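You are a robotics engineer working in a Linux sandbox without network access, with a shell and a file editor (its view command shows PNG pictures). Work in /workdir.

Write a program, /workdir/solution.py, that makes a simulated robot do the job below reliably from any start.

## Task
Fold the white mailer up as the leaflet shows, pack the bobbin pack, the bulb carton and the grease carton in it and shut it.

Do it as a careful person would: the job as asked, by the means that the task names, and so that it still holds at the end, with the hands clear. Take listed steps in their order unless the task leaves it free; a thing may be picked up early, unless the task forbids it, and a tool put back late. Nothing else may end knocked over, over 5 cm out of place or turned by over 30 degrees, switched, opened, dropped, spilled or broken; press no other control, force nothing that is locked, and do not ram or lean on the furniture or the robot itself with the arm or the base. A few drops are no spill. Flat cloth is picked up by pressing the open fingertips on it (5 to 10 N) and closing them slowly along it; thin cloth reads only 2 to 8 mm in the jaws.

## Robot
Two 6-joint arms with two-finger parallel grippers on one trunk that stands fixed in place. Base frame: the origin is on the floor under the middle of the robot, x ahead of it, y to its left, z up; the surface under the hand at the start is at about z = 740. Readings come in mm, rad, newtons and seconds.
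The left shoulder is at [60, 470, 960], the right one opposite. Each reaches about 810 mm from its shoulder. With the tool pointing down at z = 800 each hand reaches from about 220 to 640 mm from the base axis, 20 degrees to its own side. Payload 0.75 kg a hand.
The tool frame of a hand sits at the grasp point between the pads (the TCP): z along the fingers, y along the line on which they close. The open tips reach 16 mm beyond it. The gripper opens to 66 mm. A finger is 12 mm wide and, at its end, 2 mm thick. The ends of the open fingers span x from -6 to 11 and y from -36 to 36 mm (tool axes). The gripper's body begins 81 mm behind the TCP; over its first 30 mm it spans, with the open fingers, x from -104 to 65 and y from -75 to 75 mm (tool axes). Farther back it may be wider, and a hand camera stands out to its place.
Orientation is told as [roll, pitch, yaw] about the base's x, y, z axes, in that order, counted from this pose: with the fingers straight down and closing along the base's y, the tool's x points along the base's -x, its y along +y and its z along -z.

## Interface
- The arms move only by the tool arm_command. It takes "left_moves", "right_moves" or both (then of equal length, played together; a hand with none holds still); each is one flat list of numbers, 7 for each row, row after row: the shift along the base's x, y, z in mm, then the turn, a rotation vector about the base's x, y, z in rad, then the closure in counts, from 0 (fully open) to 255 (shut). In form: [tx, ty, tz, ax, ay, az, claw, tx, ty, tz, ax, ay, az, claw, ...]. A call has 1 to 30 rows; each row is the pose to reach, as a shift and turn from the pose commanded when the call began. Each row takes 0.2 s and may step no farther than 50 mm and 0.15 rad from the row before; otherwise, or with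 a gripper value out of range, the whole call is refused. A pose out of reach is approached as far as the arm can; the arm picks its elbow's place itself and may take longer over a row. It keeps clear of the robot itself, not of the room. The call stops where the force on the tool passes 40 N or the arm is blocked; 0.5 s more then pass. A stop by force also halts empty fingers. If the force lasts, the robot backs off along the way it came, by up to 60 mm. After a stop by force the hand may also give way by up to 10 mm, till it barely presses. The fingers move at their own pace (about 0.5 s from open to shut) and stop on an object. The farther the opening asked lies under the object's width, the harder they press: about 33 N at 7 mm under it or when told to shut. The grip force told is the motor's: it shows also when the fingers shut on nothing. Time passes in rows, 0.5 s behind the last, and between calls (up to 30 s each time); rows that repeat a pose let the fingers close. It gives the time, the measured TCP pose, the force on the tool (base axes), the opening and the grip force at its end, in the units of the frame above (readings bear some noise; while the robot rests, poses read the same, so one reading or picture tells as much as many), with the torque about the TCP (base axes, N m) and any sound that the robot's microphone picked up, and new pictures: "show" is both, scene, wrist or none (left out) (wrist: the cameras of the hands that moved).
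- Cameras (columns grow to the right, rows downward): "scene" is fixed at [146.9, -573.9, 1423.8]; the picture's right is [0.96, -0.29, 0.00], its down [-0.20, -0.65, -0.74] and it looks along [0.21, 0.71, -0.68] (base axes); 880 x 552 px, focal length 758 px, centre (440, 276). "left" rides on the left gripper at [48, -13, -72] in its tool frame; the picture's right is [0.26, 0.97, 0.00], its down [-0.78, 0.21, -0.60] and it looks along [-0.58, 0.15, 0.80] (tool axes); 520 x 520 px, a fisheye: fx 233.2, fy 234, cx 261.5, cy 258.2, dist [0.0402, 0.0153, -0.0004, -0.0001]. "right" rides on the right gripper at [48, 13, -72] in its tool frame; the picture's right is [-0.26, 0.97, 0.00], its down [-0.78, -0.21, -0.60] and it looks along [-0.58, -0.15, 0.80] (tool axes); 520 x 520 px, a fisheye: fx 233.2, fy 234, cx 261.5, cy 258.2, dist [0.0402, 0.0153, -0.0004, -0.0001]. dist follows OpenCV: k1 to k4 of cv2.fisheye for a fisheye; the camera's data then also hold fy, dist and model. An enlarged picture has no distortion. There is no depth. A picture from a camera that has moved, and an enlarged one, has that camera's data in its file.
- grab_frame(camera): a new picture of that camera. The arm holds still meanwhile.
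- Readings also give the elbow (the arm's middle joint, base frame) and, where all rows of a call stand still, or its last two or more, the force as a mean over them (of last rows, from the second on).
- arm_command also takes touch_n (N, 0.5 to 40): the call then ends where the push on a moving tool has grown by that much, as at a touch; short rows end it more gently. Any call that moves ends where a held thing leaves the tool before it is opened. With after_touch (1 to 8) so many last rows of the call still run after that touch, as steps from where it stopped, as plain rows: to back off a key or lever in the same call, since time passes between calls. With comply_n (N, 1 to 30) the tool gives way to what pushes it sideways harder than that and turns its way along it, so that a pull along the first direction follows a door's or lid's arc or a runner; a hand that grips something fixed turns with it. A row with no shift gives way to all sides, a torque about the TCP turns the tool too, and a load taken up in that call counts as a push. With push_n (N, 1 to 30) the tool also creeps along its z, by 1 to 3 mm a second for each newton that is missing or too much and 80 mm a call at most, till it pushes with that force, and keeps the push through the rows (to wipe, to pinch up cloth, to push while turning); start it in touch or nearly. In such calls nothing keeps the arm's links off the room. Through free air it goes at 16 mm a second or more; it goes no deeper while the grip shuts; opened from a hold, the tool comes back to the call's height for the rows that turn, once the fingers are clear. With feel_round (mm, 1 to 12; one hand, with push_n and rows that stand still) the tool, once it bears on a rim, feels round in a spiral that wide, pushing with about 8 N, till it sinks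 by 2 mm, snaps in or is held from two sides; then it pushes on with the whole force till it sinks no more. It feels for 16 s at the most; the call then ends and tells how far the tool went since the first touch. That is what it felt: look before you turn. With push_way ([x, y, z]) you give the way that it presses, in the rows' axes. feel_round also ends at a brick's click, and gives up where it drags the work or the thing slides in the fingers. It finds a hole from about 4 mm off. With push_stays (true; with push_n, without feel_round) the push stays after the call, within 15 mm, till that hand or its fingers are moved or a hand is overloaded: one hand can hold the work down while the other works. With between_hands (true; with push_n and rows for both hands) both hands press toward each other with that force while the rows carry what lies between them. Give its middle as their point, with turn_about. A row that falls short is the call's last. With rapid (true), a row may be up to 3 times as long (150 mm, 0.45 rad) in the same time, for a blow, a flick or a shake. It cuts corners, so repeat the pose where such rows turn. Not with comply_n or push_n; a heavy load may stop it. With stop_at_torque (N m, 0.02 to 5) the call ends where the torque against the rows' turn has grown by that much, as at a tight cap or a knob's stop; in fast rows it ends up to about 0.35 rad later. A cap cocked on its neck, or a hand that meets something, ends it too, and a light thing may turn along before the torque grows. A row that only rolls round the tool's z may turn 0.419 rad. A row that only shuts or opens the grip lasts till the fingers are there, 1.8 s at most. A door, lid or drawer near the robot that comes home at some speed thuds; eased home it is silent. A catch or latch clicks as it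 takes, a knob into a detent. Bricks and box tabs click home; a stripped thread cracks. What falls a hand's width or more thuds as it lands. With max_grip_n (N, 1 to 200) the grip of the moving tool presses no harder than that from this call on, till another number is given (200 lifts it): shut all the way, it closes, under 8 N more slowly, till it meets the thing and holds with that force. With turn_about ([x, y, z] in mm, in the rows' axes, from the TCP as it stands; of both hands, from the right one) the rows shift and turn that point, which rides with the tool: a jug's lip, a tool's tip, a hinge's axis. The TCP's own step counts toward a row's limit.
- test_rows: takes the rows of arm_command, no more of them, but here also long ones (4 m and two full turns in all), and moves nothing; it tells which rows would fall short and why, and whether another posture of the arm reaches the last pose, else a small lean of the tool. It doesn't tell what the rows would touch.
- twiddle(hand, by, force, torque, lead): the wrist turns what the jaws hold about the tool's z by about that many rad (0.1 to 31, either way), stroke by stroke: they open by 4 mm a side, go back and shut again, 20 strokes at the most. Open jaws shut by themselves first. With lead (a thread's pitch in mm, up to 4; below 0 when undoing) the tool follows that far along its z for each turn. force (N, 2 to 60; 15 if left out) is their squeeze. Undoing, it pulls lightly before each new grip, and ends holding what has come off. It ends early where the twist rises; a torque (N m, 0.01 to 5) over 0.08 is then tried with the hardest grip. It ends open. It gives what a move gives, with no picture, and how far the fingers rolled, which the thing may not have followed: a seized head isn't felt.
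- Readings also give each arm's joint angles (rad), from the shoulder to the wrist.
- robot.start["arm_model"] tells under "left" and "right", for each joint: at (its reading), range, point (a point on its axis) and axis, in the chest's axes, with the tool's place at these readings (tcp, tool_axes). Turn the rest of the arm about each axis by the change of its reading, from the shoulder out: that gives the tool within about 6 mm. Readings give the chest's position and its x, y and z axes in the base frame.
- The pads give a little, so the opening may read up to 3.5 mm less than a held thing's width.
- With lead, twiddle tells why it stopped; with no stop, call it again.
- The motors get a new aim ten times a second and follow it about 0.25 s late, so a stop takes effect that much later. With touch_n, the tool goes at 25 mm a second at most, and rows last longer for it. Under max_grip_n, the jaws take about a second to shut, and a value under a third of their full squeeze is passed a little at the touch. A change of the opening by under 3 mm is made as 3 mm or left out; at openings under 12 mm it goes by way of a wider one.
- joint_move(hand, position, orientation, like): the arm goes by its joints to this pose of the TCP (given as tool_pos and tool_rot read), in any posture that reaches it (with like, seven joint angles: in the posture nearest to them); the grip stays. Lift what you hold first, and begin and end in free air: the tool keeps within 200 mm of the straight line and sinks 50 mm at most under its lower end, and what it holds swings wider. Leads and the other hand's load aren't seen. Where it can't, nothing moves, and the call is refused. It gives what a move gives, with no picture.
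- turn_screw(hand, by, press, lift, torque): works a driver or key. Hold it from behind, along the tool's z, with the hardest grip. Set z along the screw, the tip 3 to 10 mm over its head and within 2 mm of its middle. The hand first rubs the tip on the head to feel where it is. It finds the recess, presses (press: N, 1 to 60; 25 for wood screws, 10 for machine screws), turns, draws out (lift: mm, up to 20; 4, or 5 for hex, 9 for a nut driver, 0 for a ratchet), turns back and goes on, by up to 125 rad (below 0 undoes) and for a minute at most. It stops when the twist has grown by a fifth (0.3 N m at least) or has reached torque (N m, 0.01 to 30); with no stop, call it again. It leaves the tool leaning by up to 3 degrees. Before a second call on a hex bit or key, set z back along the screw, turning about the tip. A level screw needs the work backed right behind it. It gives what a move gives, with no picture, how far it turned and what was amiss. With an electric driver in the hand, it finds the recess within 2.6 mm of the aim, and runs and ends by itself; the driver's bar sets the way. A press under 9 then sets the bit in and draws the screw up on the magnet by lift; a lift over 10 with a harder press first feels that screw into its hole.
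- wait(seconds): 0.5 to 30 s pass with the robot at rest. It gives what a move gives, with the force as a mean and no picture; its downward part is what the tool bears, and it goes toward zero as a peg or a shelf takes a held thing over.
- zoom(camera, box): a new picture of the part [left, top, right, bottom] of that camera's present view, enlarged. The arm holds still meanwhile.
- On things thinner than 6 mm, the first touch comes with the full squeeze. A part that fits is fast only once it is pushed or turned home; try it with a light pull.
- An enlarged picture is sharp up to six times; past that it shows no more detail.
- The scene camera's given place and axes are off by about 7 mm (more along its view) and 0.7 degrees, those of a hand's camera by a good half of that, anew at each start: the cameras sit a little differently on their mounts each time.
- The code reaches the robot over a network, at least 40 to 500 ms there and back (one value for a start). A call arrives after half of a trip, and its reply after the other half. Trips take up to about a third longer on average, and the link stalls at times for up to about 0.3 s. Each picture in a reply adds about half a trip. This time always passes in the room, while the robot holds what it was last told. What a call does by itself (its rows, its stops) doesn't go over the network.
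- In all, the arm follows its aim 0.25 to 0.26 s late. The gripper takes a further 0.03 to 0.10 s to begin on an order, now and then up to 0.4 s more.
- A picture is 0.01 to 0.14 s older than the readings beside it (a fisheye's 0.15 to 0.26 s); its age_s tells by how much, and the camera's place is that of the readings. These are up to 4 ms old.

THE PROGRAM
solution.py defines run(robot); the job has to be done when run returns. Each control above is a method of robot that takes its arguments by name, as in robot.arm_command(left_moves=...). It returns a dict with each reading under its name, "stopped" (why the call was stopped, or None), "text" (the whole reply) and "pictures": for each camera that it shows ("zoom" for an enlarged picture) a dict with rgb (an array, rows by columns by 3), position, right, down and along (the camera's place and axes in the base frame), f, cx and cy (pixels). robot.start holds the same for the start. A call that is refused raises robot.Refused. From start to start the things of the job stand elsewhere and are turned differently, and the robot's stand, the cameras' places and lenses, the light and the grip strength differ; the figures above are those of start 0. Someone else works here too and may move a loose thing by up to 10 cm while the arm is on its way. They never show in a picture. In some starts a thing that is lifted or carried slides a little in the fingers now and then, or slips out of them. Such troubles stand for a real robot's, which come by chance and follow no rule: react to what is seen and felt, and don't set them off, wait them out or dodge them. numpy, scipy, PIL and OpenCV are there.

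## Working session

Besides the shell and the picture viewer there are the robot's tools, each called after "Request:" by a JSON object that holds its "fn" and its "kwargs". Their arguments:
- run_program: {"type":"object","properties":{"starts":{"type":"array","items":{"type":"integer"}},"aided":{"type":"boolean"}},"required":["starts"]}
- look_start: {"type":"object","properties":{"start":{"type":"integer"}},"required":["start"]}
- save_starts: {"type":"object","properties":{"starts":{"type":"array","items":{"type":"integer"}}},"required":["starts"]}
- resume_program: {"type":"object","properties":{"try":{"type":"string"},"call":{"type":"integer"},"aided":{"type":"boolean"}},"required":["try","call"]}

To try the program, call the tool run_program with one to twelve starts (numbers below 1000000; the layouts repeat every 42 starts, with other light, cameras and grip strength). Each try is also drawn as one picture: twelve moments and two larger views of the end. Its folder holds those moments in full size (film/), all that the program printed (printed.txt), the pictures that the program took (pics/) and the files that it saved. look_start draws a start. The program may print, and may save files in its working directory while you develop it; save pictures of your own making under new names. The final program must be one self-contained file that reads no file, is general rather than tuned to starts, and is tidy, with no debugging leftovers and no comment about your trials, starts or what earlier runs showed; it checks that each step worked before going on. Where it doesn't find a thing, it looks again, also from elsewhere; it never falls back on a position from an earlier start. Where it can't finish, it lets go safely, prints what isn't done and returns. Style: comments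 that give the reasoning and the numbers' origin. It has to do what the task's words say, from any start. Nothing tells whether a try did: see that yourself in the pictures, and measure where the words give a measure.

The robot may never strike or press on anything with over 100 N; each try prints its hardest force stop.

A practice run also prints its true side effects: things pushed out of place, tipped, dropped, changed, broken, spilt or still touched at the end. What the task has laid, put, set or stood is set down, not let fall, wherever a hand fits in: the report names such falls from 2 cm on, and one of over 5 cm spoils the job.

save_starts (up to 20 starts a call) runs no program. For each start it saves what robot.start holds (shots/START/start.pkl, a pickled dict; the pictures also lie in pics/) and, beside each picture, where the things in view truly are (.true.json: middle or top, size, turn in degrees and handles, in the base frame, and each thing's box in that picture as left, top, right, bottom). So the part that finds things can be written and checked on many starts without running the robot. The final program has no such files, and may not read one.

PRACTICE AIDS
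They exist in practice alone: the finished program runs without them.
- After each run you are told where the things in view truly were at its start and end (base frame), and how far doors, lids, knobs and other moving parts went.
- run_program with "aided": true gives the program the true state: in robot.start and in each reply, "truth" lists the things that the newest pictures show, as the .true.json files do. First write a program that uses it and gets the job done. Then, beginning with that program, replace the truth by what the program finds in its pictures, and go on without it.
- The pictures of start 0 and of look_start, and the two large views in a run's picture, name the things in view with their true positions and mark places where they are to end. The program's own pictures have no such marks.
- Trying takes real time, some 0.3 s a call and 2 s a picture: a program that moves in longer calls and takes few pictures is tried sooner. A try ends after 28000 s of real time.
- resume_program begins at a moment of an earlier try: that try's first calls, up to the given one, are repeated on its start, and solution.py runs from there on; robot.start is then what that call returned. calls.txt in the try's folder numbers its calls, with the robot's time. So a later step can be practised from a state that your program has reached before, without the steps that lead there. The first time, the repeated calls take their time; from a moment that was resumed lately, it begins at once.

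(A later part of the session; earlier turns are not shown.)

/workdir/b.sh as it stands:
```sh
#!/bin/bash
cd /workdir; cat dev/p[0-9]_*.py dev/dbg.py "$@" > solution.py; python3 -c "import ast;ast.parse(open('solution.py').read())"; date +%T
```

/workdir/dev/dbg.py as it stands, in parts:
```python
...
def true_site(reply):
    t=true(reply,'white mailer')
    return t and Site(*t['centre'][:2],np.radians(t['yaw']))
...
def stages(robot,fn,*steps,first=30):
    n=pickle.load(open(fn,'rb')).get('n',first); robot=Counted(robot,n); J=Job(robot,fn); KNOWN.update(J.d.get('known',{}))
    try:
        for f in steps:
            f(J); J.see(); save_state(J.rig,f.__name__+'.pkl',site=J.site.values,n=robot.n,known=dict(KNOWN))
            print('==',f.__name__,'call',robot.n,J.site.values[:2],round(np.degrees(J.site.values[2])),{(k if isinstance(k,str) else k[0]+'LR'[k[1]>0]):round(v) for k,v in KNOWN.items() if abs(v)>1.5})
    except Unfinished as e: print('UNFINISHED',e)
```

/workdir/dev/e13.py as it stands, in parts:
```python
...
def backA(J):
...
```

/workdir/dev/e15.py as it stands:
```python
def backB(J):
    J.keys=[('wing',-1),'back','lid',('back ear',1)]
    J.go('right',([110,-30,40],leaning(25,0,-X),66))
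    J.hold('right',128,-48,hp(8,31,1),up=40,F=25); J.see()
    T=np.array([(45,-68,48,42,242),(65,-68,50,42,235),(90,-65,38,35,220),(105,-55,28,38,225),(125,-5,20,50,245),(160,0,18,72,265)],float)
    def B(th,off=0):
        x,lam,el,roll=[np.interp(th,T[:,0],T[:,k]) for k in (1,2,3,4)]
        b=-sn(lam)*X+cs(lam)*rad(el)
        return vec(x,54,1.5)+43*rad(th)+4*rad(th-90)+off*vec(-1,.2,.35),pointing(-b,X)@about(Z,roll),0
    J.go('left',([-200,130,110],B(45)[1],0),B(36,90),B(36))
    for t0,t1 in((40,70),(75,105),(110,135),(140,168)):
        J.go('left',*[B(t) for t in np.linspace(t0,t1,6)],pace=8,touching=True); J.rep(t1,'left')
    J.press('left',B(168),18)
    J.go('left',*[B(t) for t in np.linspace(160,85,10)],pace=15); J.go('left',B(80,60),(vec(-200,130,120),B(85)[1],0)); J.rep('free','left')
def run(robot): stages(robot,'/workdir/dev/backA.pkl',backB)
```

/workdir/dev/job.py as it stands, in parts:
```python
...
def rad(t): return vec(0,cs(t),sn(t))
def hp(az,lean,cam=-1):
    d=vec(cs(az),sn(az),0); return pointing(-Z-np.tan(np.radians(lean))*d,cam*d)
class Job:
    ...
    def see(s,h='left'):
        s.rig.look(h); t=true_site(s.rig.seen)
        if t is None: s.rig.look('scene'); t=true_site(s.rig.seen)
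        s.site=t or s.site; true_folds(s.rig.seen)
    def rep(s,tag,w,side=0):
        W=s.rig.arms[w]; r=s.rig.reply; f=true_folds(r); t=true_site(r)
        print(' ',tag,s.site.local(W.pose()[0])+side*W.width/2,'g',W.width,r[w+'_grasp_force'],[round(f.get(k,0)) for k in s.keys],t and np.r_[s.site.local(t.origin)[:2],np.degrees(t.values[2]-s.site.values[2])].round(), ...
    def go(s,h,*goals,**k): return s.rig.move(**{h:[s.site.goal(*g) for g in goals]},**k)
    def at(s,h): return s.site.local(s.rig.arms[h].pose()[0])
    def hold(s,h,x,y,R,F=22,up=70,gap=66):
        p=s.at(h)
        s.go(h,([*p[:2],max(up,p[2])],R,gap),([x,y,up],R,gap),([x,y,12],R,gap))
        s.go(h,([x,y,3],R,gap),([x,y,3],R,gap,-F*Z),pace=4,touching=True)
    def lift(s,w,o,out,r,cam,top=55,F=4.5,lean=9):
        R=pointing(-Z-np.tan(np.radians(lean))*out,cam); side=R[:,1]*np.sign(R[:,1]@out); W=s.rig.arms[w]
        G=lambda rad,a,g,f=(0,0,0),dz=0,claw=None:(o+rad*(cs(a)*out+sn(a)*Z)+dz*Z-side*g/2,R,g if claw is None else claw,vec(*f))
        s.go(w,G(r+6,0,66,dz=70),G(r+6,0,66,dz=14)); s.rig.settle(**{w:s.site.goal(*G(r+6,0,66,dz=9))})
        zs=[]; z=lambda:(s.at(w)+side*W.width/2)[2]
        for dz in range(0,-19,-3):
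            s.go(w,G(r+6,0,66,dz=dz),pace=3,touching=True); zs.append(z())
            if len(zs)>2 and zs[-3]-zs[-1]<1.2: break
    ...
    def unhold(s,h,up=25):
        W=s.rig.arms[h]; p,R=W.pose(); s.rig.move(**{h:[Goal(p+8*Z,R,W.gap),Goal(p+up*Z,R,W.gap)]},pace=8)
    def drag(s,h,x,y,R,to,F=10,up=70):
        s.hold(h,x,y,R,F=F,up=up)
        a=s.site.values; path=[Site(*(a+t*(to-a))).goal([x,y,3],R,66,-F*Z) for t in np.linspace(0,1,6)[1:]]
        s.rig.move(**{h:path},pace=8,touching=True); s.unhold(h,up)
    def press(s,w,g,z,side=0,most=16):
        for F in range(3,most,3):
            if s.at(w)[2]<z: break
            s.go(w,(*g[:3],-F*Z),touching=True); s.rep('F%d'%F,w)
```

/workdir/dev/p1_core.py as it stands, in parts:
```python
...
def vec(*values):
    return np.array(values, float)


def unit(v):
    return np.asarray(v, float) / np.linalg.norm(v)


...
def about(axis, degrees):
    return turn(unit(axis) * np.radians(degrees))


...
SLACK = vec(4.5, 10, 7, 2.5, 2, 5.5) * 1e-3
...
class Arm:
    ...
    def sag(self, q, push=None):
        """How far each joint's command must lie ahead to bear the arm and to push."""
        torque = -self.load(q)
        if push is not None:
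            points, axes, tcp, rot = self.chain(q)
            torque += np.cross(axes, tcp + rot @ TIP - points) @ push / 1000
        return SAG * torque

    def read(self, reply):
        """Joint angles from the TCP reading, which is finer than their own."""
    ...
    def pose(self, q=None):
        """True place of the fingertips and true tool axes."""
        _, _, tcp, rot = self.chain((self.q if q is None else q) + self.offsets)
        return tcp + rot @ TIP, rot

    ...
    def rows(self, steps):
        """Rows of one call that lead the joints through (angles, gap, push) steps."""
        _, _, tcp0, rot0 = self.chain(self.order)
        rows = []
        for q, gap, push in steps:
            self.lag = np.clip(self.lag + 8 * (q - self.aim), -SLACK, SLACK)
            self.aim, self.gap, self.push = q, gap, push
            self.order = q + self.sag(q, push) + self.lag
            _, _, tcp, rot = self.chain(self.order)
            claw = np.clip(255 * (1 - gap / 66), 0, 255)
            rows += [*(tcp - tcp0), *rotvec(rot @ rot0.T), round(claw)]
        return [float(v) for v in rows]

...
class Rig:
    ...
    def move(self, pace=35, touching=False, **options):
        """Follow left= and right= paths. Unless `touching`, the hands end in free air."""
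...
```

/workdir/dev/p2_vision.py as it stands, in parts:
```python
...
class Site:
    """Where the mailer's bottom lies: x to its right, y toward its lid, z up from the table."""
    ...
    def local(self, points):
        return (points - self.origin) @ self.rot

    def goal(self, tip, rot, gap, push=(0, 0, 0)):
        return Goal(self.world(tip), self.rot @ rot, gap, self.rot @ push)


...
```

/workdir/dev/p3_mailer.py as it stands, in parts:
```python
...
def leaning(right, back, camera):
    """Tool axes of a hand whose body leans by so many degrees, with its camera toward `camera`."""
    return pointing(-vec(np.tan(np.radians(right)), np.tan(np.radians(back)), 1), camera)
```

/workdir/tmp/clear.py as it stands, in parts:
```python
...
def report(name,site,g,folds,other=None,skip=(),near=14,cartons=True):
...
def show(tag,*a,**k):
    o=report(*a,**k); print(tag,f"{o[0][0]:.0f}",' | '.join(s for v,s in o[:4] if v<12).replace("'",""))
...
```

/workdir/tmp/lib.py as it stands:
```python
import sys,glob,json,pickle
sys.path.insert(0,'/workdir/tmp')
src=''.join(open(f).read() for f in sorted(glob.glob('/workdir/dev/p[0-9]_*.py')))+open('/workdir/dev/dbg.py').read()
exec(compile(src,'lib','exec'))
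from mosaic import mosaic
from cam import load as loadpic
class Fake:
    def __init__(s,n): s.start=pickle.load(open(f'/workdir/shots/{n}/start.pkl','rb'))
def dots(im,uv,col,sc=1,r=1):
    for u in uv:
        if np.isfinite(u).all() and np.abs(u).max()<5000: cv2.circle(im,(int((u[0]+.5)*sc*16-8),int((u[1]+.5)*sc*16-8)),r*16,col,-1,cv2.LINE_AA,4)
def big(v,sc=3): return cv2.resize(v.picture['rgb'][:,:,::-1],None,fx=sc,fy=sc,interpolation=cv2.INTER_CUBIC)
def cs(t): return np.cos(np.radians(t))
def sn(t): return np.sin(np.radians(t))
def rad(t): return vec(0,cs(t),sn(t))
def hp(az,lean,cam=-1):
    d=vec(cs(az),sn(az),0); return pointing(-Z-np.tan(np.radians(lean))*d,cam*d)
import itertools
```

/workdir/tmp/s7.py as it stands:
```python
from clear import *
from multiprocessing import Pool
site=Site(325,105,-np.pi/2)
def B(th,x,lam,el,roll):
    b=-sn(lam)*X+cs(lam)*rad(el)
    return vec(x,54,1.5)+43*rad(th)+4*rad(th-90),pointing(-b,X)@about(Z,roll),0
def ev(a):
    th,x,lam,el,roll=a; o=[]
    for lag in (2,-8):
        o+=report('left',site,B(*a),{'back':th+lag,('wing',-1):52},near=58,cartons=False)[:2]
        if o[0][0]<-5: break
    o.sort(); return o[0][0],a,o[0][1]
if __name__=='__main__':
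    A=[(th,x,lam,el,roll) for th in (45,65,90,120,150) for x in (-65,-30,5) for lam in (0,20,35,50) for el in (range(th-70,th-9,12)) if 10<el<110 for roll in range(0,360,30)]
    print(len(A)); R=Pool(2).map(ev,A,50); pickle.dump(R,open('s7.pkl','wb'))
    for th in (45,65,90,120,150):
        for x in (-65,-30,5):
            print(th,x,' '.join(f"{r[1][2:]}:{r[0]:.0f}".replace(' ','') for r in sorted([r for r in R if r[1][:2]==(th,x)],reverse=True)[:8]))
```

Request:
{"fn": "resume_program", "kwargs": {"try": "032_start39", "call": 62, "aided": true}}

```text
start 39: the program ran to its end; ended at 197 s after 40 calls; force stops 0; side effects: none; picture: runs/036_start39/film.png
truly, at the start (base frame, mm): white mailer middle [320.0, 115.0, 741.0], turned -90.0 degrees; bobbin pack middle [511.0, -94.0, 748.0], turned -104.0 degrees; white mailer inside top [324.0, 115.0, 743.0], turned -90.0 degrees; bulb carton middle [423.0, -125.0, 753.0], turned 169.0 degrees; grease carton middle [324.0, -195.0, 750.0], turned -52.0 degrees; white mailer left back ear middle [399.0, 219.0, 741.0], turned to 0.0 degrees (shut 90.0, open 0.0); white mailer back wall middle [400.0, 115.0, 741.0], turned to -0.0 degrees (shut 90.0, open 0.0); white mailer left outer wall middle [319.0, 225.0, 741.0], turned to -0.0 degrees (shut 90.0, open 0.0); white mailer left lid wing middle [480.0, 207.0, 741.0], turned to 0.0 degrees (shut 90.0, open 0.0); white mailer left wall top middle [319.0, 255.0, 741.0], turned to 0.0 degrees (shut 90.0, open 0.0); white mailer lid middle [479.0, 115.0, 741.0], turned to -0.0 degrees (shut 90.0, open 0.0); white mailer left inner wall middle [319.0, 284.0, 741.0], turned to 0.0 degrees (shut 90.0, open 0.0); white mailer left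 front ear middle [240.0, 218.0, 741.0], turned to -0.0 degrees (shut 90.0, open 0.0); white mailer front wall middle [239.0, 115.0, 741.0], turned to -0.0 degrees (shut 90.0, open 0.0); white mailer right back ear middle [399.0, 12.0, 741.0], turned to 0.0 degrees (shut 90.0, open 0.0); white mailer right lid wing middle [480.0, 24.0, 741.0], turned to 0.0 degrees (shut 90.0, open 0.0)
truly, at the end (base frame, mm): white mailer middle [309.0, 113.0, 742.0], turned -86.0 degrees; bobbin pack middle [511.0, -94.0, 748.0], turned -104.0 degrees; white mailer inside top [313.0, 113.0, 743.0], turned -86.0 degrees; bulb carton middle [423.0, -125.0, 753.0], turned 169.0 degrees; grease carton middle [324.0, -195.0, 750.0], turned -52.0 degrees; white mailer right wall top middle [318.0, -26.0, 742.0], turned to 1.3 degrees (shut 90.0, open 0.0); white mailer right outer wall middle [316.0, 3.0, 742.0], turned to -0.0 degrees (shut 90.0, open 0.0); white mailer right inner wall middle [320.0, -56.0, 742.0], turned to -0.0 degrees (shut 90.0, open 0.0); white mailer right front ear middle [237.0, 4.0, 742.0], turned to 1.1 degrees (shut 90.0, open 0.0); white mailer right back ear middle [389.0, 15.0, 758.0], turned to 0.1 degrees (shut 90.0, open 0.0); white mailer right lid wing middle [449.0, 32.0, 812.0], turned to 0.2 degrees (shut 90.0, open 0.0); white mailer front wall middle [229.0, 108.0, 742.0], turned to 0.1 degrees (shut 90.0, open 0.0); white mailer left lid wing middle [427.0, 206.0, 823.0], turned to 51.5 degrees (shut 90.0, open 0.0); white mailer back wall middle [382.0, 118.0, 759.0], turned to 41.0 degrees (shut 90.0, open 0.0); white mailer left inner wall middle [297.0, 282.0, 742.0], turned to -0.0 degrees (shut 90.0, open 0.0); white mailer left back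 ear middle [374.0, 221.0, 758.0], turned to 0.1 degrees (shut 90.0, open 0.0)
truly, parts that move: white mailer left back ear turns from 90 (shut) to 0 (open) degrees: 0 at the start, 0 to 0.1 on the way, 0.1 at the end; white mailer back wall turns from 90 (shut) to 0 (open) degrees: -0 at the start, -0 to 41.2 on the way, 41 at the end; white mailer left outer wall turns from 90 (shut) to 0 (open) degrees: -0 at the start, -0 to -0 on the way, 0 at the end; white mailer left lid wing turns from 90 (shut) to 0 (open) degrees: 0 at the start, 0 to 51.6 on the way, 51.5 at the end; white mailer left wall top turns from 90 (shut) to 0 (open) degrees: 0 at the start, 0 to 0 on the way, -0 at the end; white mailer lid turns from 90 (shut) to 0 (open) degrees: -0 at the start, -0 to 0.3 on the way, 0.3 at the end; white mailer left inner wall turns from 90 (shut) to 0 (open) degrees: 0 at the start, 0 to 0 on the way, -0 at the end; white mailer left front ear turns from 90 (shut) to 0 (open) degrees: -0 at the start, -0 to -0 on the way, -0 at the end
0 -0.43 [127.3 -46.9   5.2] [10.6 -6.8 26.5] 0.82 65.0
0.5 -0.88 [127.4 -47.2   5. ] [-2.8  3.6 14.4] 0.42 65.6
1 -1.63 [127.5 -47.3   4.6] [-3.4  2.9 15.1] 0.41 65.6
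1.5 -1.81 [127.3 -47.3   4.6] [-3.5  4.  14.2] -0.06 65.6
2 -2.05 [127.7 -47.4   4.7] [-4.2  4.8 15.1] -0.47 65.3
1 -1.33 [127.8 -47.    4.8] [12.1 -7.9 26.9] 0.87 65.0
0.5 -1.18 [127.9 -47.    4.9] [11.9 -7.6 27.2] 0.89 65.0
0 -0.37 [127.7 -46.8   5.2] [12.4 -8.3 26.9] 0.91 65.0
-0.5 -0.16 [127.6 -46.7   5.3] [11.2 -7.4 26.5] 0.86 65.0
-1 0.61 [127.6 -46.6   5.8] [12.  -8.8 29. ] 0.88 64.6
-1.5 0.79 [127.7 -46.3   5.7] [11.2 -9.  27.2] 0.84 64.6
-2 1.25 [127.6 -46.4   6. ] [ 8.8 -6.7 27.8] 0.84 65.0
-3 2.51 [127.6 -46.2   7. ] [12.4 -8.4 27.6] 0.83 64.6
-1 0.16 [127.7 -46.5   5.8] [-4.1  3.6 13.8] 0.4 65.6
0 -0.63 [127.6 -46.6   5.3] [-4.9  4.3 15.1] 0.41 65.6
0 -0.06 [123.5 -14.3   4.5] [ 0.3  1.  22.9] -0.66 65.6
0.5 0.26 [123.7 -14.6   4.6] [-6.8  6.1 12.4] -0.48 65.6
1 0.73 [124.1 -14.5   5. ] [-7.1  6.4 12.8] -0.58 65.3
1.5 1.04 [124.1 -14.4   5.2] [-6.4  6.6 12.2] -0.66 65.3
2 1.65 [123.9 -14.6   5.5] [-5.6  5.6 13.1] -0.68 65.3
1 0.36 [123.8 -14.5   4.8] [ 7.7 -4.9 22.7] -0.72 65.6
0.5 0.1 [123.7 -14.4   4.6] [ 6.6 -5.8 21.5] -0.41 65.6
0 0.02 [123.7 -14.4   4.6] [ 3.7 -4.3 21. ] -0.28 65.6
-0.5 -0.37 [123.7 -14.4   4.5] [ 5.8 -5.3 20.9] 0.27 65.6
-1 -0.6 [123.8 -14.2   4.6] [ 7.8 -6.1 21.5] 0.49 65.6
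-1.5 -1.18 [124.  -14.    4.9] [ 6.7 -6.7 21.9] 0.76 65.3
-2 -1.46 [124.2 -13.8   4.8] [ 9.3 -7.6 23.2] 0.77 65.0
-3 -2.24 [124.1 -13.7   5.3] [ 7.  -6.8 23.9] 0.77 65.0
-1 -0.75 [124.4 -14.1   4.5] [-4.   3.6 12.3] 0.16 65.3
0 0.07 [124.8 -14.3   4.8] [-5.4  5.7 13.1] -0.46 65.3
== tilt call 102 [309. 113.] -86 {'back': 41, 'wingL': 52}
```

```bash
cd /workdir && python3 - <<'EOF'
s=open('dev/job.py').read()
s=s.replace("""        s.go(h,([x,y,3],R,gap),([x,y,3],R,gap,-F*Z),pace=4,touching=True)
""","""        s.go(h,([x,y,3],R,gap),([x,y,3],R,gap,-F*Z),pace=4,touching=True)
        d=unit(np.cross(R[:,1],Z)); tilt=0; log=[]
        for _ in range(7 if gap>20 else 0):
            share=np.clip(vec(*s.rig.reply[h+'_torque'])@s.site.rot@d/max(s.rig.arms[h].force[2],5)/(gap/2000),-1,1); log.append(share)
            if abs(share)<.35: break
            tilt+=.7*share; s.go(h,([x,y,3],about(d,tilt)@R,gap,-F*Z),touching=True)
        print('  hold',h,np.array(log),round(tilt,1),s.rig.arms[h].force); return about(d,tilt)@R
""")
s=s.replace("        s.hold(h,x,y,R,F=F,up=up)\n","        R=s.hold(h,x,y,R,F=F,up=up)\n")
open('dev/job.py','w').write(s)
s=open('dev/e15.py').read()
s=s.replace("43*rad(th)","np.interp(th,(45,80,130,160),(45,55,55,48))*rad(th)").replace("F=25","F=28")
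s=s.replace("(90,-65,38,35,220),(105,-55,28,38,225),(125,-5,20,50,245)","(88,-62,38,35,220),(100,-35,28,36,220),(115,0,20,44,235)")
s=s.replace("J.press('left',B(168),18)","J.press('left',B(168),20)")
open('dev/e15.py','w').write(s)
EOF
./b.sh dev/job.py dev/e15.py
```

```text
00:45:33
```

Request:
{"fn": "resume_program", "kwargs": {"try": "032_start39", "call": 62, "aided": true}}

```text
start 39: the program ran to its end; ended at 189 s after 21 calls; force stops 0; side effects: parcel right front ear is still touched; parcel right side is still touched; picture: runs/037_start39/film.png
truly, at the start (base frame, mm): white mailer middle [320.0, 115.0, 741.0], turned -90.0 degrees; bobbin pack middle [511.0, -94.0, 748.0], turned -104.0 degrees; white mailer inside top [324.0, 115.0, 743.0], turned -90.0 degrees; bulb carton middle [423.0, -125.0, 753.0], turned 169.0 degrees; grease carton middle [324.0, -195.0, 750.0], turned -52.0 degrees; white mailer left back ear middle [399.0, 219.0, 741.0], turned to 0.0 degrees (shut 90.0, open 0.0); white mailer back wall middle [400.0, 115.0, 741.0], turned to -0.0 degrees (shut 90.0, open 0.0); white mailer left outer wall middle [319.0, 225.0, 741.0], turned to -0.0 degrees (shut 90.0, open 0.0); white mailer left lid wing middle [480.0, 207.0, 741.0], turned to 0.0 degrees (shut 90.0, open 0.0); white mailer left wall top middle [319.0, 255.0, 741.0], turned to 0.0 degrees (shut 90.0, open 0.0); white mailer lid middle [479.0, 115.0, 741.0], turned to -0.0 degrees (shut 90.0, open 0.0); white mailer left inner wall middle [319.0, 284.0, 741.0], turned to 0.0 degrees (shut 90.0, open 0.0); white mailer left front ear middle [240.0, 218.0, 741.0], turned to -0.0 degrees (shut 90.0, open 0.0); white mailer front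 wall middle [239.0, 115.0, 741.0], turned to -0.0 degrees (shut 90.0, open 0.0); white mailer right back ear middle [399.0, 12.0, 741.0], turned to 0.0 degrees (shut 90.0, open 0.0); white mailer right lid wing middle [480.0, 24.0, 741.0], turned to 0.0 degrees (shut 90.0, open 0.0)
truly, at the end (base frame, mm): white mailer middle [291.0, 116.0, 742.0], turned -78.0 degrees; bobbin pack middle [511.0, -94.0, 748.0], turned -104.0 degrees; white mailer inside top [295.0, 117.0, 743.0], turned -78.0 degrees; bulb carton middle [423.0, -125.0, 753.0], turned 169.0 degrees; grease carton middle [324.0, -195.0, 750.0], turned -52.0 degrees; white mailer right front ear middle [234.0, -1.0, 741.0], turned to -0.0 degrees (shut 90.0, open 0.0); white mailer right wall top middle [319.0, -21.0, 742.0], turned to 1.6 degrees (shut 90.0, open 0.0); white mailer right outer wall middle [313.0, 9.0, 741.0], turned to -0.1 degrees (shut 90.0, open 0.0); white mailer right inner wall middle [325.0, -49.0, 742.0], turned to -0.0 degrees (shut 90.0, open 0.0); white mailer right back ear middle [372.0, 28.0, 766.0], turned to -10.0 degrees (shut 90.0, open 0.0); white mailer front wall middle [213.0, 100.0, 741.0], turned to -0.0 degrees (shut 90.0, open 0.0); white mailer right lid wing middle [374.0, 40.0, 847.0], turned to 0.2 degrees (shut 90.0, open 0.0); white mailer left lid wing middle [324.0, 209.0, 849.0], turned to 51.4 degrees (shut 90.0, open 0.0); white mailer back wall middle [347.0, 128.0, 768.0], turned to 83.4 degrees (shut 90.0, open 0.0); white mailer left back ear middle [330.0, 230.0, 766.0], turned to -10.0 degrees (shut 90.0, open 0.0); white mailer lid middle [355.0, 130.0, 846.0], turned to 0.9 degrees (shut 90.0, open 0.0)
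truly, parts that move: white mailer left back ear turns from 90 (shut) to 0 (open) degrees: 0 at the start, -25.7 to 0.1 on the way, -10 at the end; white mailer back wall turns from 90 (shut) to 0 (open) degrees: -0 at the start, -0 to 147.9 on the way, 83.4 at the end; white mailer left outer wall turns from 90 (shut) to 0 (open) degrees: -0 at the start, -0 to -0 on the way, 0 at the end; white mailer left lid wing turns from 90 (shut) to 0 (open) degrees: 0 at the start, 0 to 51.6 on the way, 51.4 at the end; white mailer left wall top turns from 90 (shut) to 0 (open) degrees: 0 at the start, 0 to 0 on the way, -0 at the end; white mailer lid turns from 90 (shut) to 0 (open) degrees: -0 at the start, -0.2 to 1 on the way, 0.9 at the end; white mailer left inner wall turns from 90 (shut) to 0 (open) degrees: 0 at the start, 0 to 0 on the way, -0 at the end; white mailer left front ear turns from 90 (shut) to 0 (open) degrees: -0 at the start, -0 to -0 on the way, -0 at the end
  hold right [-0.8 -0.7  0.1] -1.1 [ 6.2  7.4 14.2]
  70 [-61.8  71.8  47.9] g 0.0 25.7 [52, 71, 0, 0] [ 1. -0.  0.] 
  105 [-16.9  40.7  56.8] g 0.0 25.5 [51, 86, 0, -1] [ -0. -19.   7.] 
  135 [ 8.2 15.3 43.7] g 0.0 26.3 [51, 119, 0, -1] [ -0. -20.   8.] 
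  168 [11.9 10.1 26.1] g 0.0 25.9 [51, 140, 1, -5] [ -0. -20.   8.] 
  F3 [12.   9.1 24.6] g 0.0 25.6 [51, 142, 1, -10] [ -0. -20.   8.] 
  F6 [12.3  8.2 23.3] g 0.0 25.4 [51, 144, 1, -15] [ -0. -20.   8.] 
  F9 [12.3  7.6 22.5] g 0.0 26.0 [51, 145, 1, -19] [ -0. -20.   8.] 
  F12 [12.4  7.3 22. ] g 0.0 25.9 [51, 147, 1, -22] [ -0. -20.   8.] 
  F15 [12.4  6.7 21. ] g 0.0 25.5 [51, 148, 1, -26] [ -0. -20.   8.] 
  free [-199.2  130.2  120.8] g 0.0 26.1 [51, 83, 1, -10] [ -0. -20.   8.] 
== backB call 83 [291. 116.] -78 {'back': 83, 'back earL': -10, 'back earR': -10, 'topR': 2, 'wingL': 51}
```

```bash
cd /workdir/tmp && sed -e 's/43\*rad(th)/55*rad(th)/' -e 's/for th in (45,65,90,120,150) for x in (-65,-30,5) for lam in (0,20,35,50) for el in (range(th-70,th-9,12)) if 10<el<110/for th in (45,60,70,80,95) for x in (-65,-30,15) for lam in (0,15,30,45,55) for el in (14,20,26,32,38,44)/' -e 's/for th in (45,65,90,120,150):/for th in (45,60,70,80,95):/' -e 's/for x in (-65,-30,5):/for x in (-65,-30,15):/' -e 's/for lag in (2,-8)/for lag in (0,-5)/' s7.py > s9.py && time python3 s9.py
```

```text
5400
45 -65 (55,44,240):-2 (55,44,210):-2 (45,32,240):-2 (55,38,240):-3 (45,32,210):-5 (45,38,330):-5 (45,44,300):-5 (45,38,150):-6
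45 -30 (55,32,240):-9 (55,44,240):-11 (55,44,150):-11 (55,38,270):-11 (55,38,240):-11 (55,32,210):-11 (45,38,330):-11 (45,32,240):-11
45 15 (55,44,330):-14 (55,44,300):-14 (55,44,270):-14 (55,44,240):-14 (55,44,210):-14 (55,44,180):-14 (55,44,150):-14 (55,38,270):-14
60 -65 (55,44,240):9 (45,32,240):8 (55,38,240):6 (45,38,330):6 (45,38,240):5 (45,32,210):4 (55,38,210):3 (55,44,180):3
60 -30 (30,20,300):-6 (45,26,210):-6 (55,26,240):-6 (55,32,270):-7 (55,32,240):-7 (55,26,210):-7 (45,32,270):-7 (55,38,240):-8
60 15 (30,20,240):-13 (30,14,300):-13 (30,14,240):-13 (30,20,300):-13 (55,26,270):-13 (55,26,240):-13 (55,20,240):-13 (45,20,300):-13
70 -65 (55,44,240):13 (45,32,240):12 (45,38,240):12 (55,38,240):11 (45,32,210):11 (30,26,270):10 (55,38,210):8 (55,44,210):8
70 -30 (45,26,270):-4 (55,26,270):-4 (45,20,270):-4 (45,20,240):-4 (55,38,180):-5 (30,14,300):-5 (30,32,120):-6 (45,32,0):-6
70 15 (30,20,210):-7 (30,14,300):-8 (30,14,240):-9 (30,14,270):-9 (30,20,180):-9 (30,26,150):-9 (30,20,330):-10 (30,20,240):-10
80 -65 (45,38,240):17 (45,32,210):16 (45,32,240):16 (45,44,240):15 (55,38,240):14 (30,26,240):14 (55,44,210):14 (45,38,210):14
80 -30 (30,20,270):6 (30,20,240):5 (45,26,210):3 (45,26,270):2 (30,26,240):0 (55,26,270):-0 (55,26,210):-0 (30,26,150):-1
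80 15 (30,14,300):-4 (30,14,270):-4 (30,20,210):-4 (30,14,240):-5 (15,38,90):-5 (15,38,120):-6 (45,26,330):-6 (30,20,180):-6
95 -65 (45,38,210):23 (30,32,240):23 (30,32,210):23 (45,38,240):22 (45,44,180):22 (45,44,150):21 (45,44,330):20 (30,38,240):20
95 -30 (30,26,240):16 (30,26,270):15 (15,38,60):13 (30,26,210):13 (30,32,150):13 (30,32,240):12 (30,32,270):11 (30,32,0):11
95 15 (30,32,330):9 (30,26,210):8 (30,20,270):7 (30,20,240):6 (30,26,270):6 (30,32,120):6 (30,26,180):5 (30,26,330):5
real	0m19.525s
user	0m37.906s
sys	0m0.156s
```

```bash
cd /workdir && python3 - <<'EOF'
s=open('dev/p1_core.py').read()
s=s.replace("""            self.aim, self.gap, self.push = q, gap, push
            self.order = q + self.sag(q, push) + self.lag
""","""            self.aim, self.gap, self.push = q, gap, push
            ahead = self.sag(q, push)
            strain = ahead - self.sag(q)
            self.lag = np.where(np.abs(strain) > SLACK, SLACK * np.sign(strain), self.lag)
            self.order = q + ahead + self.lag
""")
open('dev/p1_core.py','w').write(s)
s=open('dev/e15.py').read()
i=s.index("T=np.array("); j=s.index("\n",i)
s=s[:i]+"T=np.array([(45,-65,52,42,238),(62,-65,47,33,240),(75,-50,38,25,255),(85,-10,30,20,260),(95,15,30,24,255),(110,15,24,40,250),(125,15,20,50,250),(160,5,18,72,265)],float)"+s[j:]
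s=s.replace("((40,70),(75,105),(110,135),(140,168))","((40,70),(73,88),(92,110),(113,135),(138,158))").replace("J.press('left',B(168),20)","J.press('left',B(158),26,most=10); J.robot.wait(seconds=10)").replace("np.linspace(160,85,10)","np.linspace(150,85,10)")
open('dev/e15.py','w').write(s)
EOF
./b.sh dev/job.py dev/e15.py
```

```text
00:49:27
```

Request:
{"fn": "resume_program", "kwargs": {"try": "032_start39", "call": 62, "aided": true}}

```text
start 39: the program ran to its end; ended at 200 s after 21 calls; force stops 0; side effects: parcel right side is still touched; picture: runs/038_start39/film.png
truly, at the start (base frame, mm): white mailer middle [320.0, 115.0, 741.0], turned -90.0 degrees; bobbin pack middle [511.0, -94.0, 748.0], turned -104.0 degrees; white mailer inside top [324.0, 115.0, 743.0], turned -90.0 degrees; bulb carton middle [423.0, -125.0, 753.0], turned 169.0 degrees; grease carton middle [324.0, -195.0, 750.0], turned -52.0 degrees; white mailer left back ear middle [399.0, 219.0, 741.0], turned to 0.0 degrees (shut 90.0, open 0.0); white mailer back wall middle [400.0, 115.0, 741.0], turned to -0.0 degrees (shut 90.0, open 0.0); white mailer left outer wall middle [319.0, 225.0, 741.0], turned to -0.0 degrees (shut 90.0, open 0.0); white mailer left lid wing middle [480.0, 207.0, 741.0], turned to 0.0 degrees (shut 90.0, open 0.0); white mailer left wall top middle [319.0, 255.0, 741.0], turned to 0.0 degrees (shut 90.0, open 0.0); white mailer lid middle [479.0, 115.0, 741.0], turned to -0.0 degrees (shut 90.0, open 0.0); white mailer left inner wall middle [319.0, 284.0, 741.0], turned to 0.0 degrees (shut 90.0, open 0.0); white mailer left front ear middle [240.0, 218.0, 741.0], turned to -0.0 degrees (shut 90.0, open 0.0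); white mailer front wall middle [239.0, 115.0, 741.0], turned to -0.0 degrees (shut 90.0, open 0.0); white mailer right back ear middle [399.0, 12.0, 741.0], turned to 0.0 degrees (shut 90.0, open 0.0); white mailer right lid wing middle [480.0, 24.0, 741.0], turned to 0.0 degrees (shut 90.0, open 0.0)
truly, at the end (base frame, mm): white mailer middle [307.0, 116.0, 742.0], turned -84.0 degrees; bobbin pack middle [511.0, -94.0, 748.0], turned -104.0 degrees; white mailer inside top [311.0, 116.0, 743.0], turned -84.0 degrees; bulb carton middle [423.0, -125.0, 753.0], turned 169.0 degrees; grease carton middle [324.0, -195.0, 750.0], turned -52.0 degrees; white mailer right front ear middle [239.0, 5.0, 742.0], turned to 1.1 degrees (shut 90.0, open 0.0); white mailer right wall top middle [321.0, -23.0, 742.0], turned to 1.7 degrees (shut 90.0, open 0.0); white mailer right outer wall middle [318.0, 6.0, 741.0], turned to -0.1 degrees (shut 90.0, open 0.0); white mailer right inner wall middle [324.0, -53.0, 742.0], turned to -0.0 degrees (shut 90.0, open 0.0); white mailer right back ear middle [379.0, 21.0, 767.0], turned to -19.7 degrees (shut 90.0, open 0.0); white mailer right lid wing middle [368.0, 30.0, 848.0], turned to 0.2 degrees (shut 90.0, open 0.0); white mailer front wall middle [227.0, 107.0, 742.0], turned to 0.1 degrees (shut 90.0, open 0.0); white mailer left lid wing middle [335.0, 203.0, 848.0], turned to 51.4 degrees (shut 90.0, open 0.0); white mailer left back ear middle [358.0, 224.0, 767.0], turned to -19.7 degrees (shut 90.0, open 0.0); white mailer back wall middle [360.0, 121.0, 768.0], turned to 90.3 degrees (shut 90.0, open 0.0); white mailer lid middle [358.0, 121.0, 847.0], turned to 1.5 degrees (shut 90.0, open 0.0)
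truly, parts that move: white mailer left back ear turns from 90 (shut) to 0 (open) degrees: 0 at the start, -41 to 0.1 on the way, -19.7 at the end; white mailer back wall turns from 90 (shut) to 0 (open) degrees: -0 at the start, -0 to 151.5 on the way, 90.3 at the end; white mailer left outer wall turns from 90 (shut) to 0 (open) degrees: -0 at the start, -0 to -0 on the way, 0 at the end; white mailer left lid wing turns from 90 (shut) to 0 (open) degrees: 0 at the start, 0 to 51.6 on the way, 51.4 at the end; white mailer left wall top turns from 90 (shut) to 0 (open) degrees: 0 at the start, 0 to 0 on the way, -0 at the end; white mailer lid turns from 90 (shut) to 0 (open) degrees: -0 at the start, -0 to 2 on the way, 1.5 at the end; white mailer left inner wall turns from 90 (shut) to 0 (open) degrees: 0 at the start, 0 to 0 on the way, -0 at the end; white mailer left front ear turns from 90 (shut) to 0 (open) degrees: -0 at the start, -0 to -0 on the way, -0 at the end
  hold right [-1.  -0.9 -0. ] -1.3 [ 2.7 -1.8 29.2]
  70 [-56.5  77.2  49.1] g 0.0 25.5 [52, 65, 0, 0] [ 1. -0.  0.] 
  88 [-4.4 61.9 54.3] g 0.0 25.9 [52, 84, 0, -2] [0. 0. 1.] 
  110 [14.1 42.3 54.1] g 0.0 25.6 [52, 103, 0, -2] [-0. -3.  2.] 
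  135 [15.  19.5 44.4] g 0.0 26.0 [52, 128, 0, -1] [-0. -3.  2.] 
  158 [13.7 14.2 35.5] g 0.0 25.8 [52, 140, 1, -6] [-0. -3.  2.] 
  F3 [13.6 13.7 34.8] g 0.0 25.6 [52, 141, 1, -8] [-0. -3.  2.] 
  F6 [13.  13.7 34.3] g 0.0 25.2 [52, 141, 1, -10] [-0. -3.  2.] 
  F9 [12.8 11.6 31.4] g 0.0 25.2 [52, 144, 2, -14] [-0. -3.  2.] 
  free [-202.4  128.8  118.7] g 0.0 25.7 [51, 90, 2, -20] [-0. -3.  2.] 
== backB call 83 [307. 116.] -84 {'back': 90, 'back earL': -20, 'back earR': -20, 'topR': 2, 'wingL': 51}
```

```bash
cd /workdir && python3 - <<'EOF'
s=open('dev/e15.py').read()
s=s.replace("(138,158))","(138,150))").replace("J.press('left',B(158),26,most=10); J.robot.wait(seconds=10)","J.robot.wait(seconds=15); J.rep('held','left')").replace("np.linspace(150,85,10)","np.linspace(145,85,10)")
s=s[:s.index("def run")]+'''
def dragB(J):
    W=J.rig.arms['right']; p,R=W.pose(W.aim); p=J.site.local(p); R=J.site.rot.T@R
    J.go('left',([-200,0,150],leaning(-15,-10,X),66))
    a=J.site.values; to=vec(388,105,-np.pi/2)
    J.go('right',(p,R,66,-12*Z),touching=True)
    J.rig.move(right=[Site(*(a+t*(to-a))).goal(p,R,66,-12*Z) for t in np.linspace(0,1,6)[1:]],pace=8,touching=True); J.unhold('right',30)
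def front(J):
    J.keys=['front',('front ear',1),('outer',1),('inner',1)]
    J.hold('right',147,0,hp(0,24,1),up=30,F=28); J.go('left',([40,-80,110],leaning(0,-9,X),66)); J.see()
    o=vec(48,-54,0); G,side=J.lift('left',o,-Y,52,X,top=50)
    def S(d,z,lean):
        R=leaning(0,-lean,X); side=R[:,1]*np.sign(R[:,1]@-Y); return o-d*Y+z*Z-side*15,R,30
    P=[(45,7,9),(35,22,9),(25,30,9),(13,36,10),(1,41,11),(-12,41,13),(-22,37,15),(-30,30,17),(-36,20,18)]
    J.go('left',*[S(*p) for p in P[:5]],pace=6,touching=True); J.rep('90','left',side)
    J.go('left',*[S(*p) for p in P[5:]],pace=6,touching=True); J.rep('end','left',side); J.robot.wait(seconds=15); J.rep('held','left',side)
    J.go('left',*[S(d,z+3,l) for d,z,l in P[:2:-1]],S(22,75,10),pace=10); J.rep('free','left',side)
def run(robot): stages(robot,'/workdir/dev/backA.pkl',backB,dragB,front)
'''
open('dev/e15.py','w').write(s)
EOF
./b.sh dev/job.py dev/e15.py; cd tmp; cat > s6.py <<'EOF'
from clear import *
site=Site(385,105,-np.pi/2); f={'back':80,('wing',-1):52}
for cam in (1,-1):
    H=(vec(147,0,3),hp(0,24,cam),66); show('H','right',site,H,f,near=20)
    for y,z,l,g in ((-79,5,9,66),(-40,45,11,30),(-3,25,18,30)): show('L','left',site,(vec(48,y,z),leaning(0,-l,X),g),f,other=H,near=30)
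EOF
python3 s6.py
```

```text
00:53:27
H 12 q5:0.60
L -10 other:19 | q6:-2.80
L -16 other:8 | q6:-2.73
L -18 other:5 | q6:-2.83
H 11 q5:0.59
L 3 other:46 | q6:-2.80
L -7 other:25 | q6:-2.73
L -13 other:14 | q6:-2.83
```

```bash
cd /workdir/tmp; cat > s6.py <<'EOF'
from clear import *
site=Site(385,105,-np.pi/2); f={'back':80,('wing',-1):52}
R=[]
for cam,az,lean,lc in itertools.product((1,-1),(-10,0,12),(24,30,35),(1,-1)):
    H=(vec(147,0,3),hp(az,lean,cam),66); o=report('right',site,H,f,near=20)[:2]
    for y,z,l,g,lx in ((-79,5,9,66,0),(-40,45,11,30,12),(-3,25,18,30,18)): o+=report('left',site,(vec(24,y,z),leaning(-lx,-l,lc*X),g),f,other=H,near=30)[:2]
    o.sort(); R.append((round(o[0][0]),cam,az,lean,lc,[s for v,s in o[:4]]))
for r in sorted(R,reverse=True)[:10]: print(r)
EOF
python3 s6.py
```

```text
(-4, -1, 12, 30, -1, ['q5:0.33', 'd405-table:11', 'other:46', "f+@21-('inner', 1):12"])
(-4, -1, 12, 24, -1, ['q5:0.33', 'other:43', 'other:55', 'q5:0.57'])
(-4, -1, 0, 30, -1, ['q5:0.33', 'other:41', 'd405-table:11', 'q5:0.53'])
(-5, 1, 12, 35, 1, ['q5:0.32', 'eye-table:10', 'q6:-2.79', 'other:51'])
(-5, 1, 12, 30, 1, ['q5:0.32', 'other:38', 'other:47', 'q6:-2.79'])
(-5, 1, 0, 35, 1, ['q5:0.32', 'eye-table:10', 'other:47', 'q6:-2.79'])
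(-5, 1, 0, 30, 1, ['q5:0.32', 'other:33', 'other:46', 'q6:-2.79'])
(-5, 1, -10, 35, 1, ['q5:0.32', 'q5:0.37', 'eye-table:10', 'other:44'])
(-5, 1, -10, 30, 1, ['q5:0.32', 'other:33', 'q5:0.41', 'other:43'])
(-5, -1, 12, 30, 1, ['q5:0.32', 'd405-table:11', 'q6:-2.79', 'q5:0.56'])
```

```bash
cd /workdir && python3 - <<'EOF'
s=open('dev/e15.py').read()
s=s.replace("hp(0,24,1)","hp(8,26,-1)").replace("([40,-80,110],leaning(0,-9,X),66)","([10,-80,110],leaning(0,-9,-X),66)").replace("o=vec(48,-54,0); G,side=J.lift('left',o,-Y,52,X,top=50)","o=vec(24,-54,0); G,side=J.lift('left',o,-Y,52,-X,top=50,F=3)")
s=s.replace("R=leaning(0,-lean,X); side","R=leaning(-(lean-9)*2,-lean,-X); side").replace("(-12,41,13),(-22,37,15),(-30,30,17),(-36,20,18)","(-12,41,12),(-22,37,13),(-30,30,14),(-36,20,14)")
open('dev/e15.py','w').write(s)
EOF
./b.sh dev/job.py dev/e15.py
```

```text
00:54:15
```

Request:
{"fn": "resume_program", "kwargs": {"try": "032_start39", "call": 62, "aided": true}}

```text
start 39: the program ran to its end; ended at 301 s after 51 calls; force stops 0; side effects: parcel right inner is still touched; picture: runs/039_start39/film.png
truly, at the start (base frame, mm): white mailer middle [320.0, 115.0, 741.0], turned -90.0 degrees; bobbin pack middle [511.0, -94.0, 748.0], turned -104.0 degrees; white mailer inside top [324.0, 115.0, 743.0], turned -90.0 degrees; bulb carton middle [423.0, -125.0, 753.0], turned 169.0 degrees; grease carton middle [324.0, -195.0, 750.0], turned -52.0 degrees; white mailer left back ear middle [399.0, 219.0, 741.0], turned to 0.0 degrees (shut 90.0, open 0.0); white mailer back wall middle [400.0, 115.0, 741.0], turned to -0.0 degrees (shut 90.0, open 0.0); white mailer left outer wall middle [319.0, 225.0, 741.0], turned to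 -0.0 degrees (shut 90.0, open 0.0); white mailer left lid wing middle [480.0, 207.0, 741.0], turned to 0.0 degrees (shut 90.0, open 0.0); white mailer left wall top middle [319.0, 255.0, 741.0], turned to 0.0 degrees (shut 90.0, open 0.0); white mailer lid middle [479.0, 115.0, 741.0], turned to -0.0 degrees (shut 90.0, open 0.0); white mailer left inner wall middle [319.0, 284.0, 741.0], turned to 0.0 degrees (shut 90.0, open 0.0); white mailer left front ear middle [240.0, 218.0, 741.0], turned to -0.0 degrees (shut 90.0, open 0.0); white mailer front wall middle [239.0, 115.0, 741.0], turned to -0.0 degrees (shut 90.0, open 0.0); white mailer right back ear middle [399.0, 12.0, 741.0], turned to 0.0 degrees (shut 90.0, open 0.0); white mailer right lid wing middle [480.0, 24.0, 741.0], turned to 0.0 degrees (shut 90.0, open 0.0)
truly, at the end (base frame, mm): white mailer middle [359.0, 119.0, 742.0], turned -87.0 degrees; bobbin pack middle [511.0, -94.0, 748.0], turned -104.0 degrees; white mailer inside top [363.0, 120.0, 743.0], turned -87.0 degrees; bulb carton middle [423.0, -125.0, 753.0], turned 169.0 degrees; grease carton middle [324.0, -195.0, 750.0], turned -52.0 degrees; white mailer right inner wall middle [367.0, -50.0, 741.0], turned to 0.9 degrees (shut 90.0, open 0.0); white mailer right wall top middle [366.0, -20.0, 741.0], turned to -0.7 degrees (shut 90.0, open 0.0); white mailer right outer wall middle [364.0, 10.0, 742.0], turned to -0.2 degrees (shut 90.0, open 0.0); white mailer right back ear middle [425.0, 19.0, 766.0], turned to -1.3 degrees (shut 90.0, open 0.0); white mailer front wall middle [279.0, 115.0, 742.0], turned to 0.6 degrees (shut 90.0, open 0.0); white mailer right front ear middle [285.0, 12.0, 742.0], turned to 0.9 degrees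 (shut 90.0, open 0.0); white mailer right lid wing middle [446.0, 33.0, 844.0], turned to 0.2 degrees (shut 90.0, open 0.0); white mailer back wall middle [420.0, 122.0, 767.0], turned to 74.2 degrees (shut 90.0, open 0.0); white mailer lid middle [441.0, 124.0, 843.0], turned to 0.2 degrees (shut 90.0, open 0.0); white mailer left front ear middle [275.0, 219.0, 742.0], turned to 0.0 degrees (shut 90.0, open 0.0); white mailer left lid wing middle [423.0, 207.0, 848.0], turned to 51.2 degrees (shut 90.0, open 0.0)
truly, parts that move: white mailer left back ear turns from 90 (shut) to 0 (open) degrees: 0 at the start, -0.6 to 0.1 on the way, -0.6 at the end; white mailer back wall turns from 90 (shut) to 0 (open) degrees: -0 at the start, -0 to 134.7 on the way, 74.2 at the end; white mailer left outer wall turns from 90 (shut) to 0 (open) degrees: -0 at the start, -0 to 0.3 on the way, 0.2 at the end; white mailer left lid wing turns from 90 (shut) to 0 (open) degrees: 0 at the start, 0 to 51.6 on the way, 51.2 at the end; white mailer left wall top turns from 90 (shut) to 0 (open) degrees: 0 at the start, 0 to 0 on the way, -0 at the end; white mailer lid turns from 90 (shut) to 0 (open) degrees: -0 at the start, -0 to 0.5 on the way, 0.2 at the end; white mailer left inner wall turns from 90 (shut) to 0 (open) degrees: 0 at the start, 0 to 0 on the way, -0 at the end; white mailer left front ear turns from 90 (shut) to 0 (open) degrees: -0 at the start, -0 to -0 on the way, 0 at the end
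  hold right [-0.8 -0.9  0.2] -1.2 [ 4.4  1.9 23.6]
  70 [-56.5  76.9  48.8] g 0.0 25.3 [52, 62, 0, 0] [ 1. -1.  1.] 
  88 [-3.8 61.3 52.8] g 0.0 25.8 [52, 82, 0, -2] [ 1. -3.  1.] 
  110 [13.8 43.1 54. ] g 0.0 26.2 [52, 94, 0, -1] [  0. -13.   6.] 
  135 [13.6 22.6 44.4] g 0.0 25.4 [52, 117, 0, -1] [  0. -14.   6.] 
  150 [12.4 13.1 33.7] g 0.0 25.6 [52, 135, 0, -1] [  0. -14.   6.] 
  held [12.4 13.1 33.7] g 0.0 25.6 [52, 135, 0, -1] [  0. -14.   6.] 
  free [-200.3  130.   118.7] g 0.0 25.5 [51, 78, 0, -1] [  0. -14.   6.] 
== backB call 80 [297. 116.] -80 {'back': 78, 'topR': 2, 'wingL': 51}
== dragB call 87 [348. 117.] -84 {'back': 75, 'wingL': 51}
  hold right [-0.5 -0.1] -0.3 [-2.6 -1.9 22.1]
  stair -9 [ 0.8 -2.1 -2.1 -2.1]
  in [  28.4 -105.9   -2.3] g 36.2 2.1 [0, 0, 0, 1] [0. 0. 0.] 
  top [ 24.3 -65.2  43.4] g 22.1 0.0 [1, 1, 0, 1] [-2. 11. -3.] 
  off [  25.5 -110.5   13.6] g 40.0 0.1 [1, 1, 0, 1] [-2. 11. -3.] 
  90 [ 23.7 -54.5  40.4] g 30.1 0.0 [1, 1, 0, 1] [-1. 11. -3.] 
  end [ 24.2 -17.9  21. ] g 30.1 0.0 [1, 1, 0, 1] [-1. 11. -3.] 
  held [ 24.2 -17.9  21. ] g 30.1 0.0 [1, 1, 0, 1] [-1. 11. -3.] 
  free [ 24.7 -76.7  73.9] g 30.1 0.0 [1, 1, 0, 1] [-1. 11. -3.] 
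== front call 113 [359. 119.] -87 {'back': 74, 'wingL': 51}
```

```bash
cd /workdir && cat > dev/e16.py <<'EOF'
def fr(J):
    def pull(h,p,R,gap,F,way,n=4,st=10):
        J.see(); p0=J.at(h); W=J.rig.arms[h]
        for k in range(1,n+1):
            J.go(h,(p+way*k*st,R,gap,-F*Z),pace=4,touching=True); t=true_site(J.rig.reply)
            print('   ',k*st,J.at(h)-p0,t and J.site.local(t.origin)[:2],J.site.rot.T@W.force)
    for lean,gap,F in ((0,66,20),(30,66,20),(15,0,20)):
        print('lean',lean,gap); R=J.hold('right',60,0,hp(0,lean),F=F,gap=gap,up=60); pull('right',vec(60,0,3),R,gap,F,X if lean!=30 else -X); J.unhold('right'); J.see()
    print('table'); R=J.hold('right',180,110,hp(0,15),F=20,gap=0,up=60); pull('right',vec(180,110,0),R,0,20,-Y); J.unhold('right')
    print('air'); pull('right',J.at('right'),R,0,0,Y,n=2)
def run(robot):
    stages(robot,'/workdir/dev/st39.pkl',lambda J:J.go('left',([-150,0,150],hp(180,10),66)),fr)
EOF
./b.sh dev/job.py dev/e16.py
```

```text
00:58:59
```

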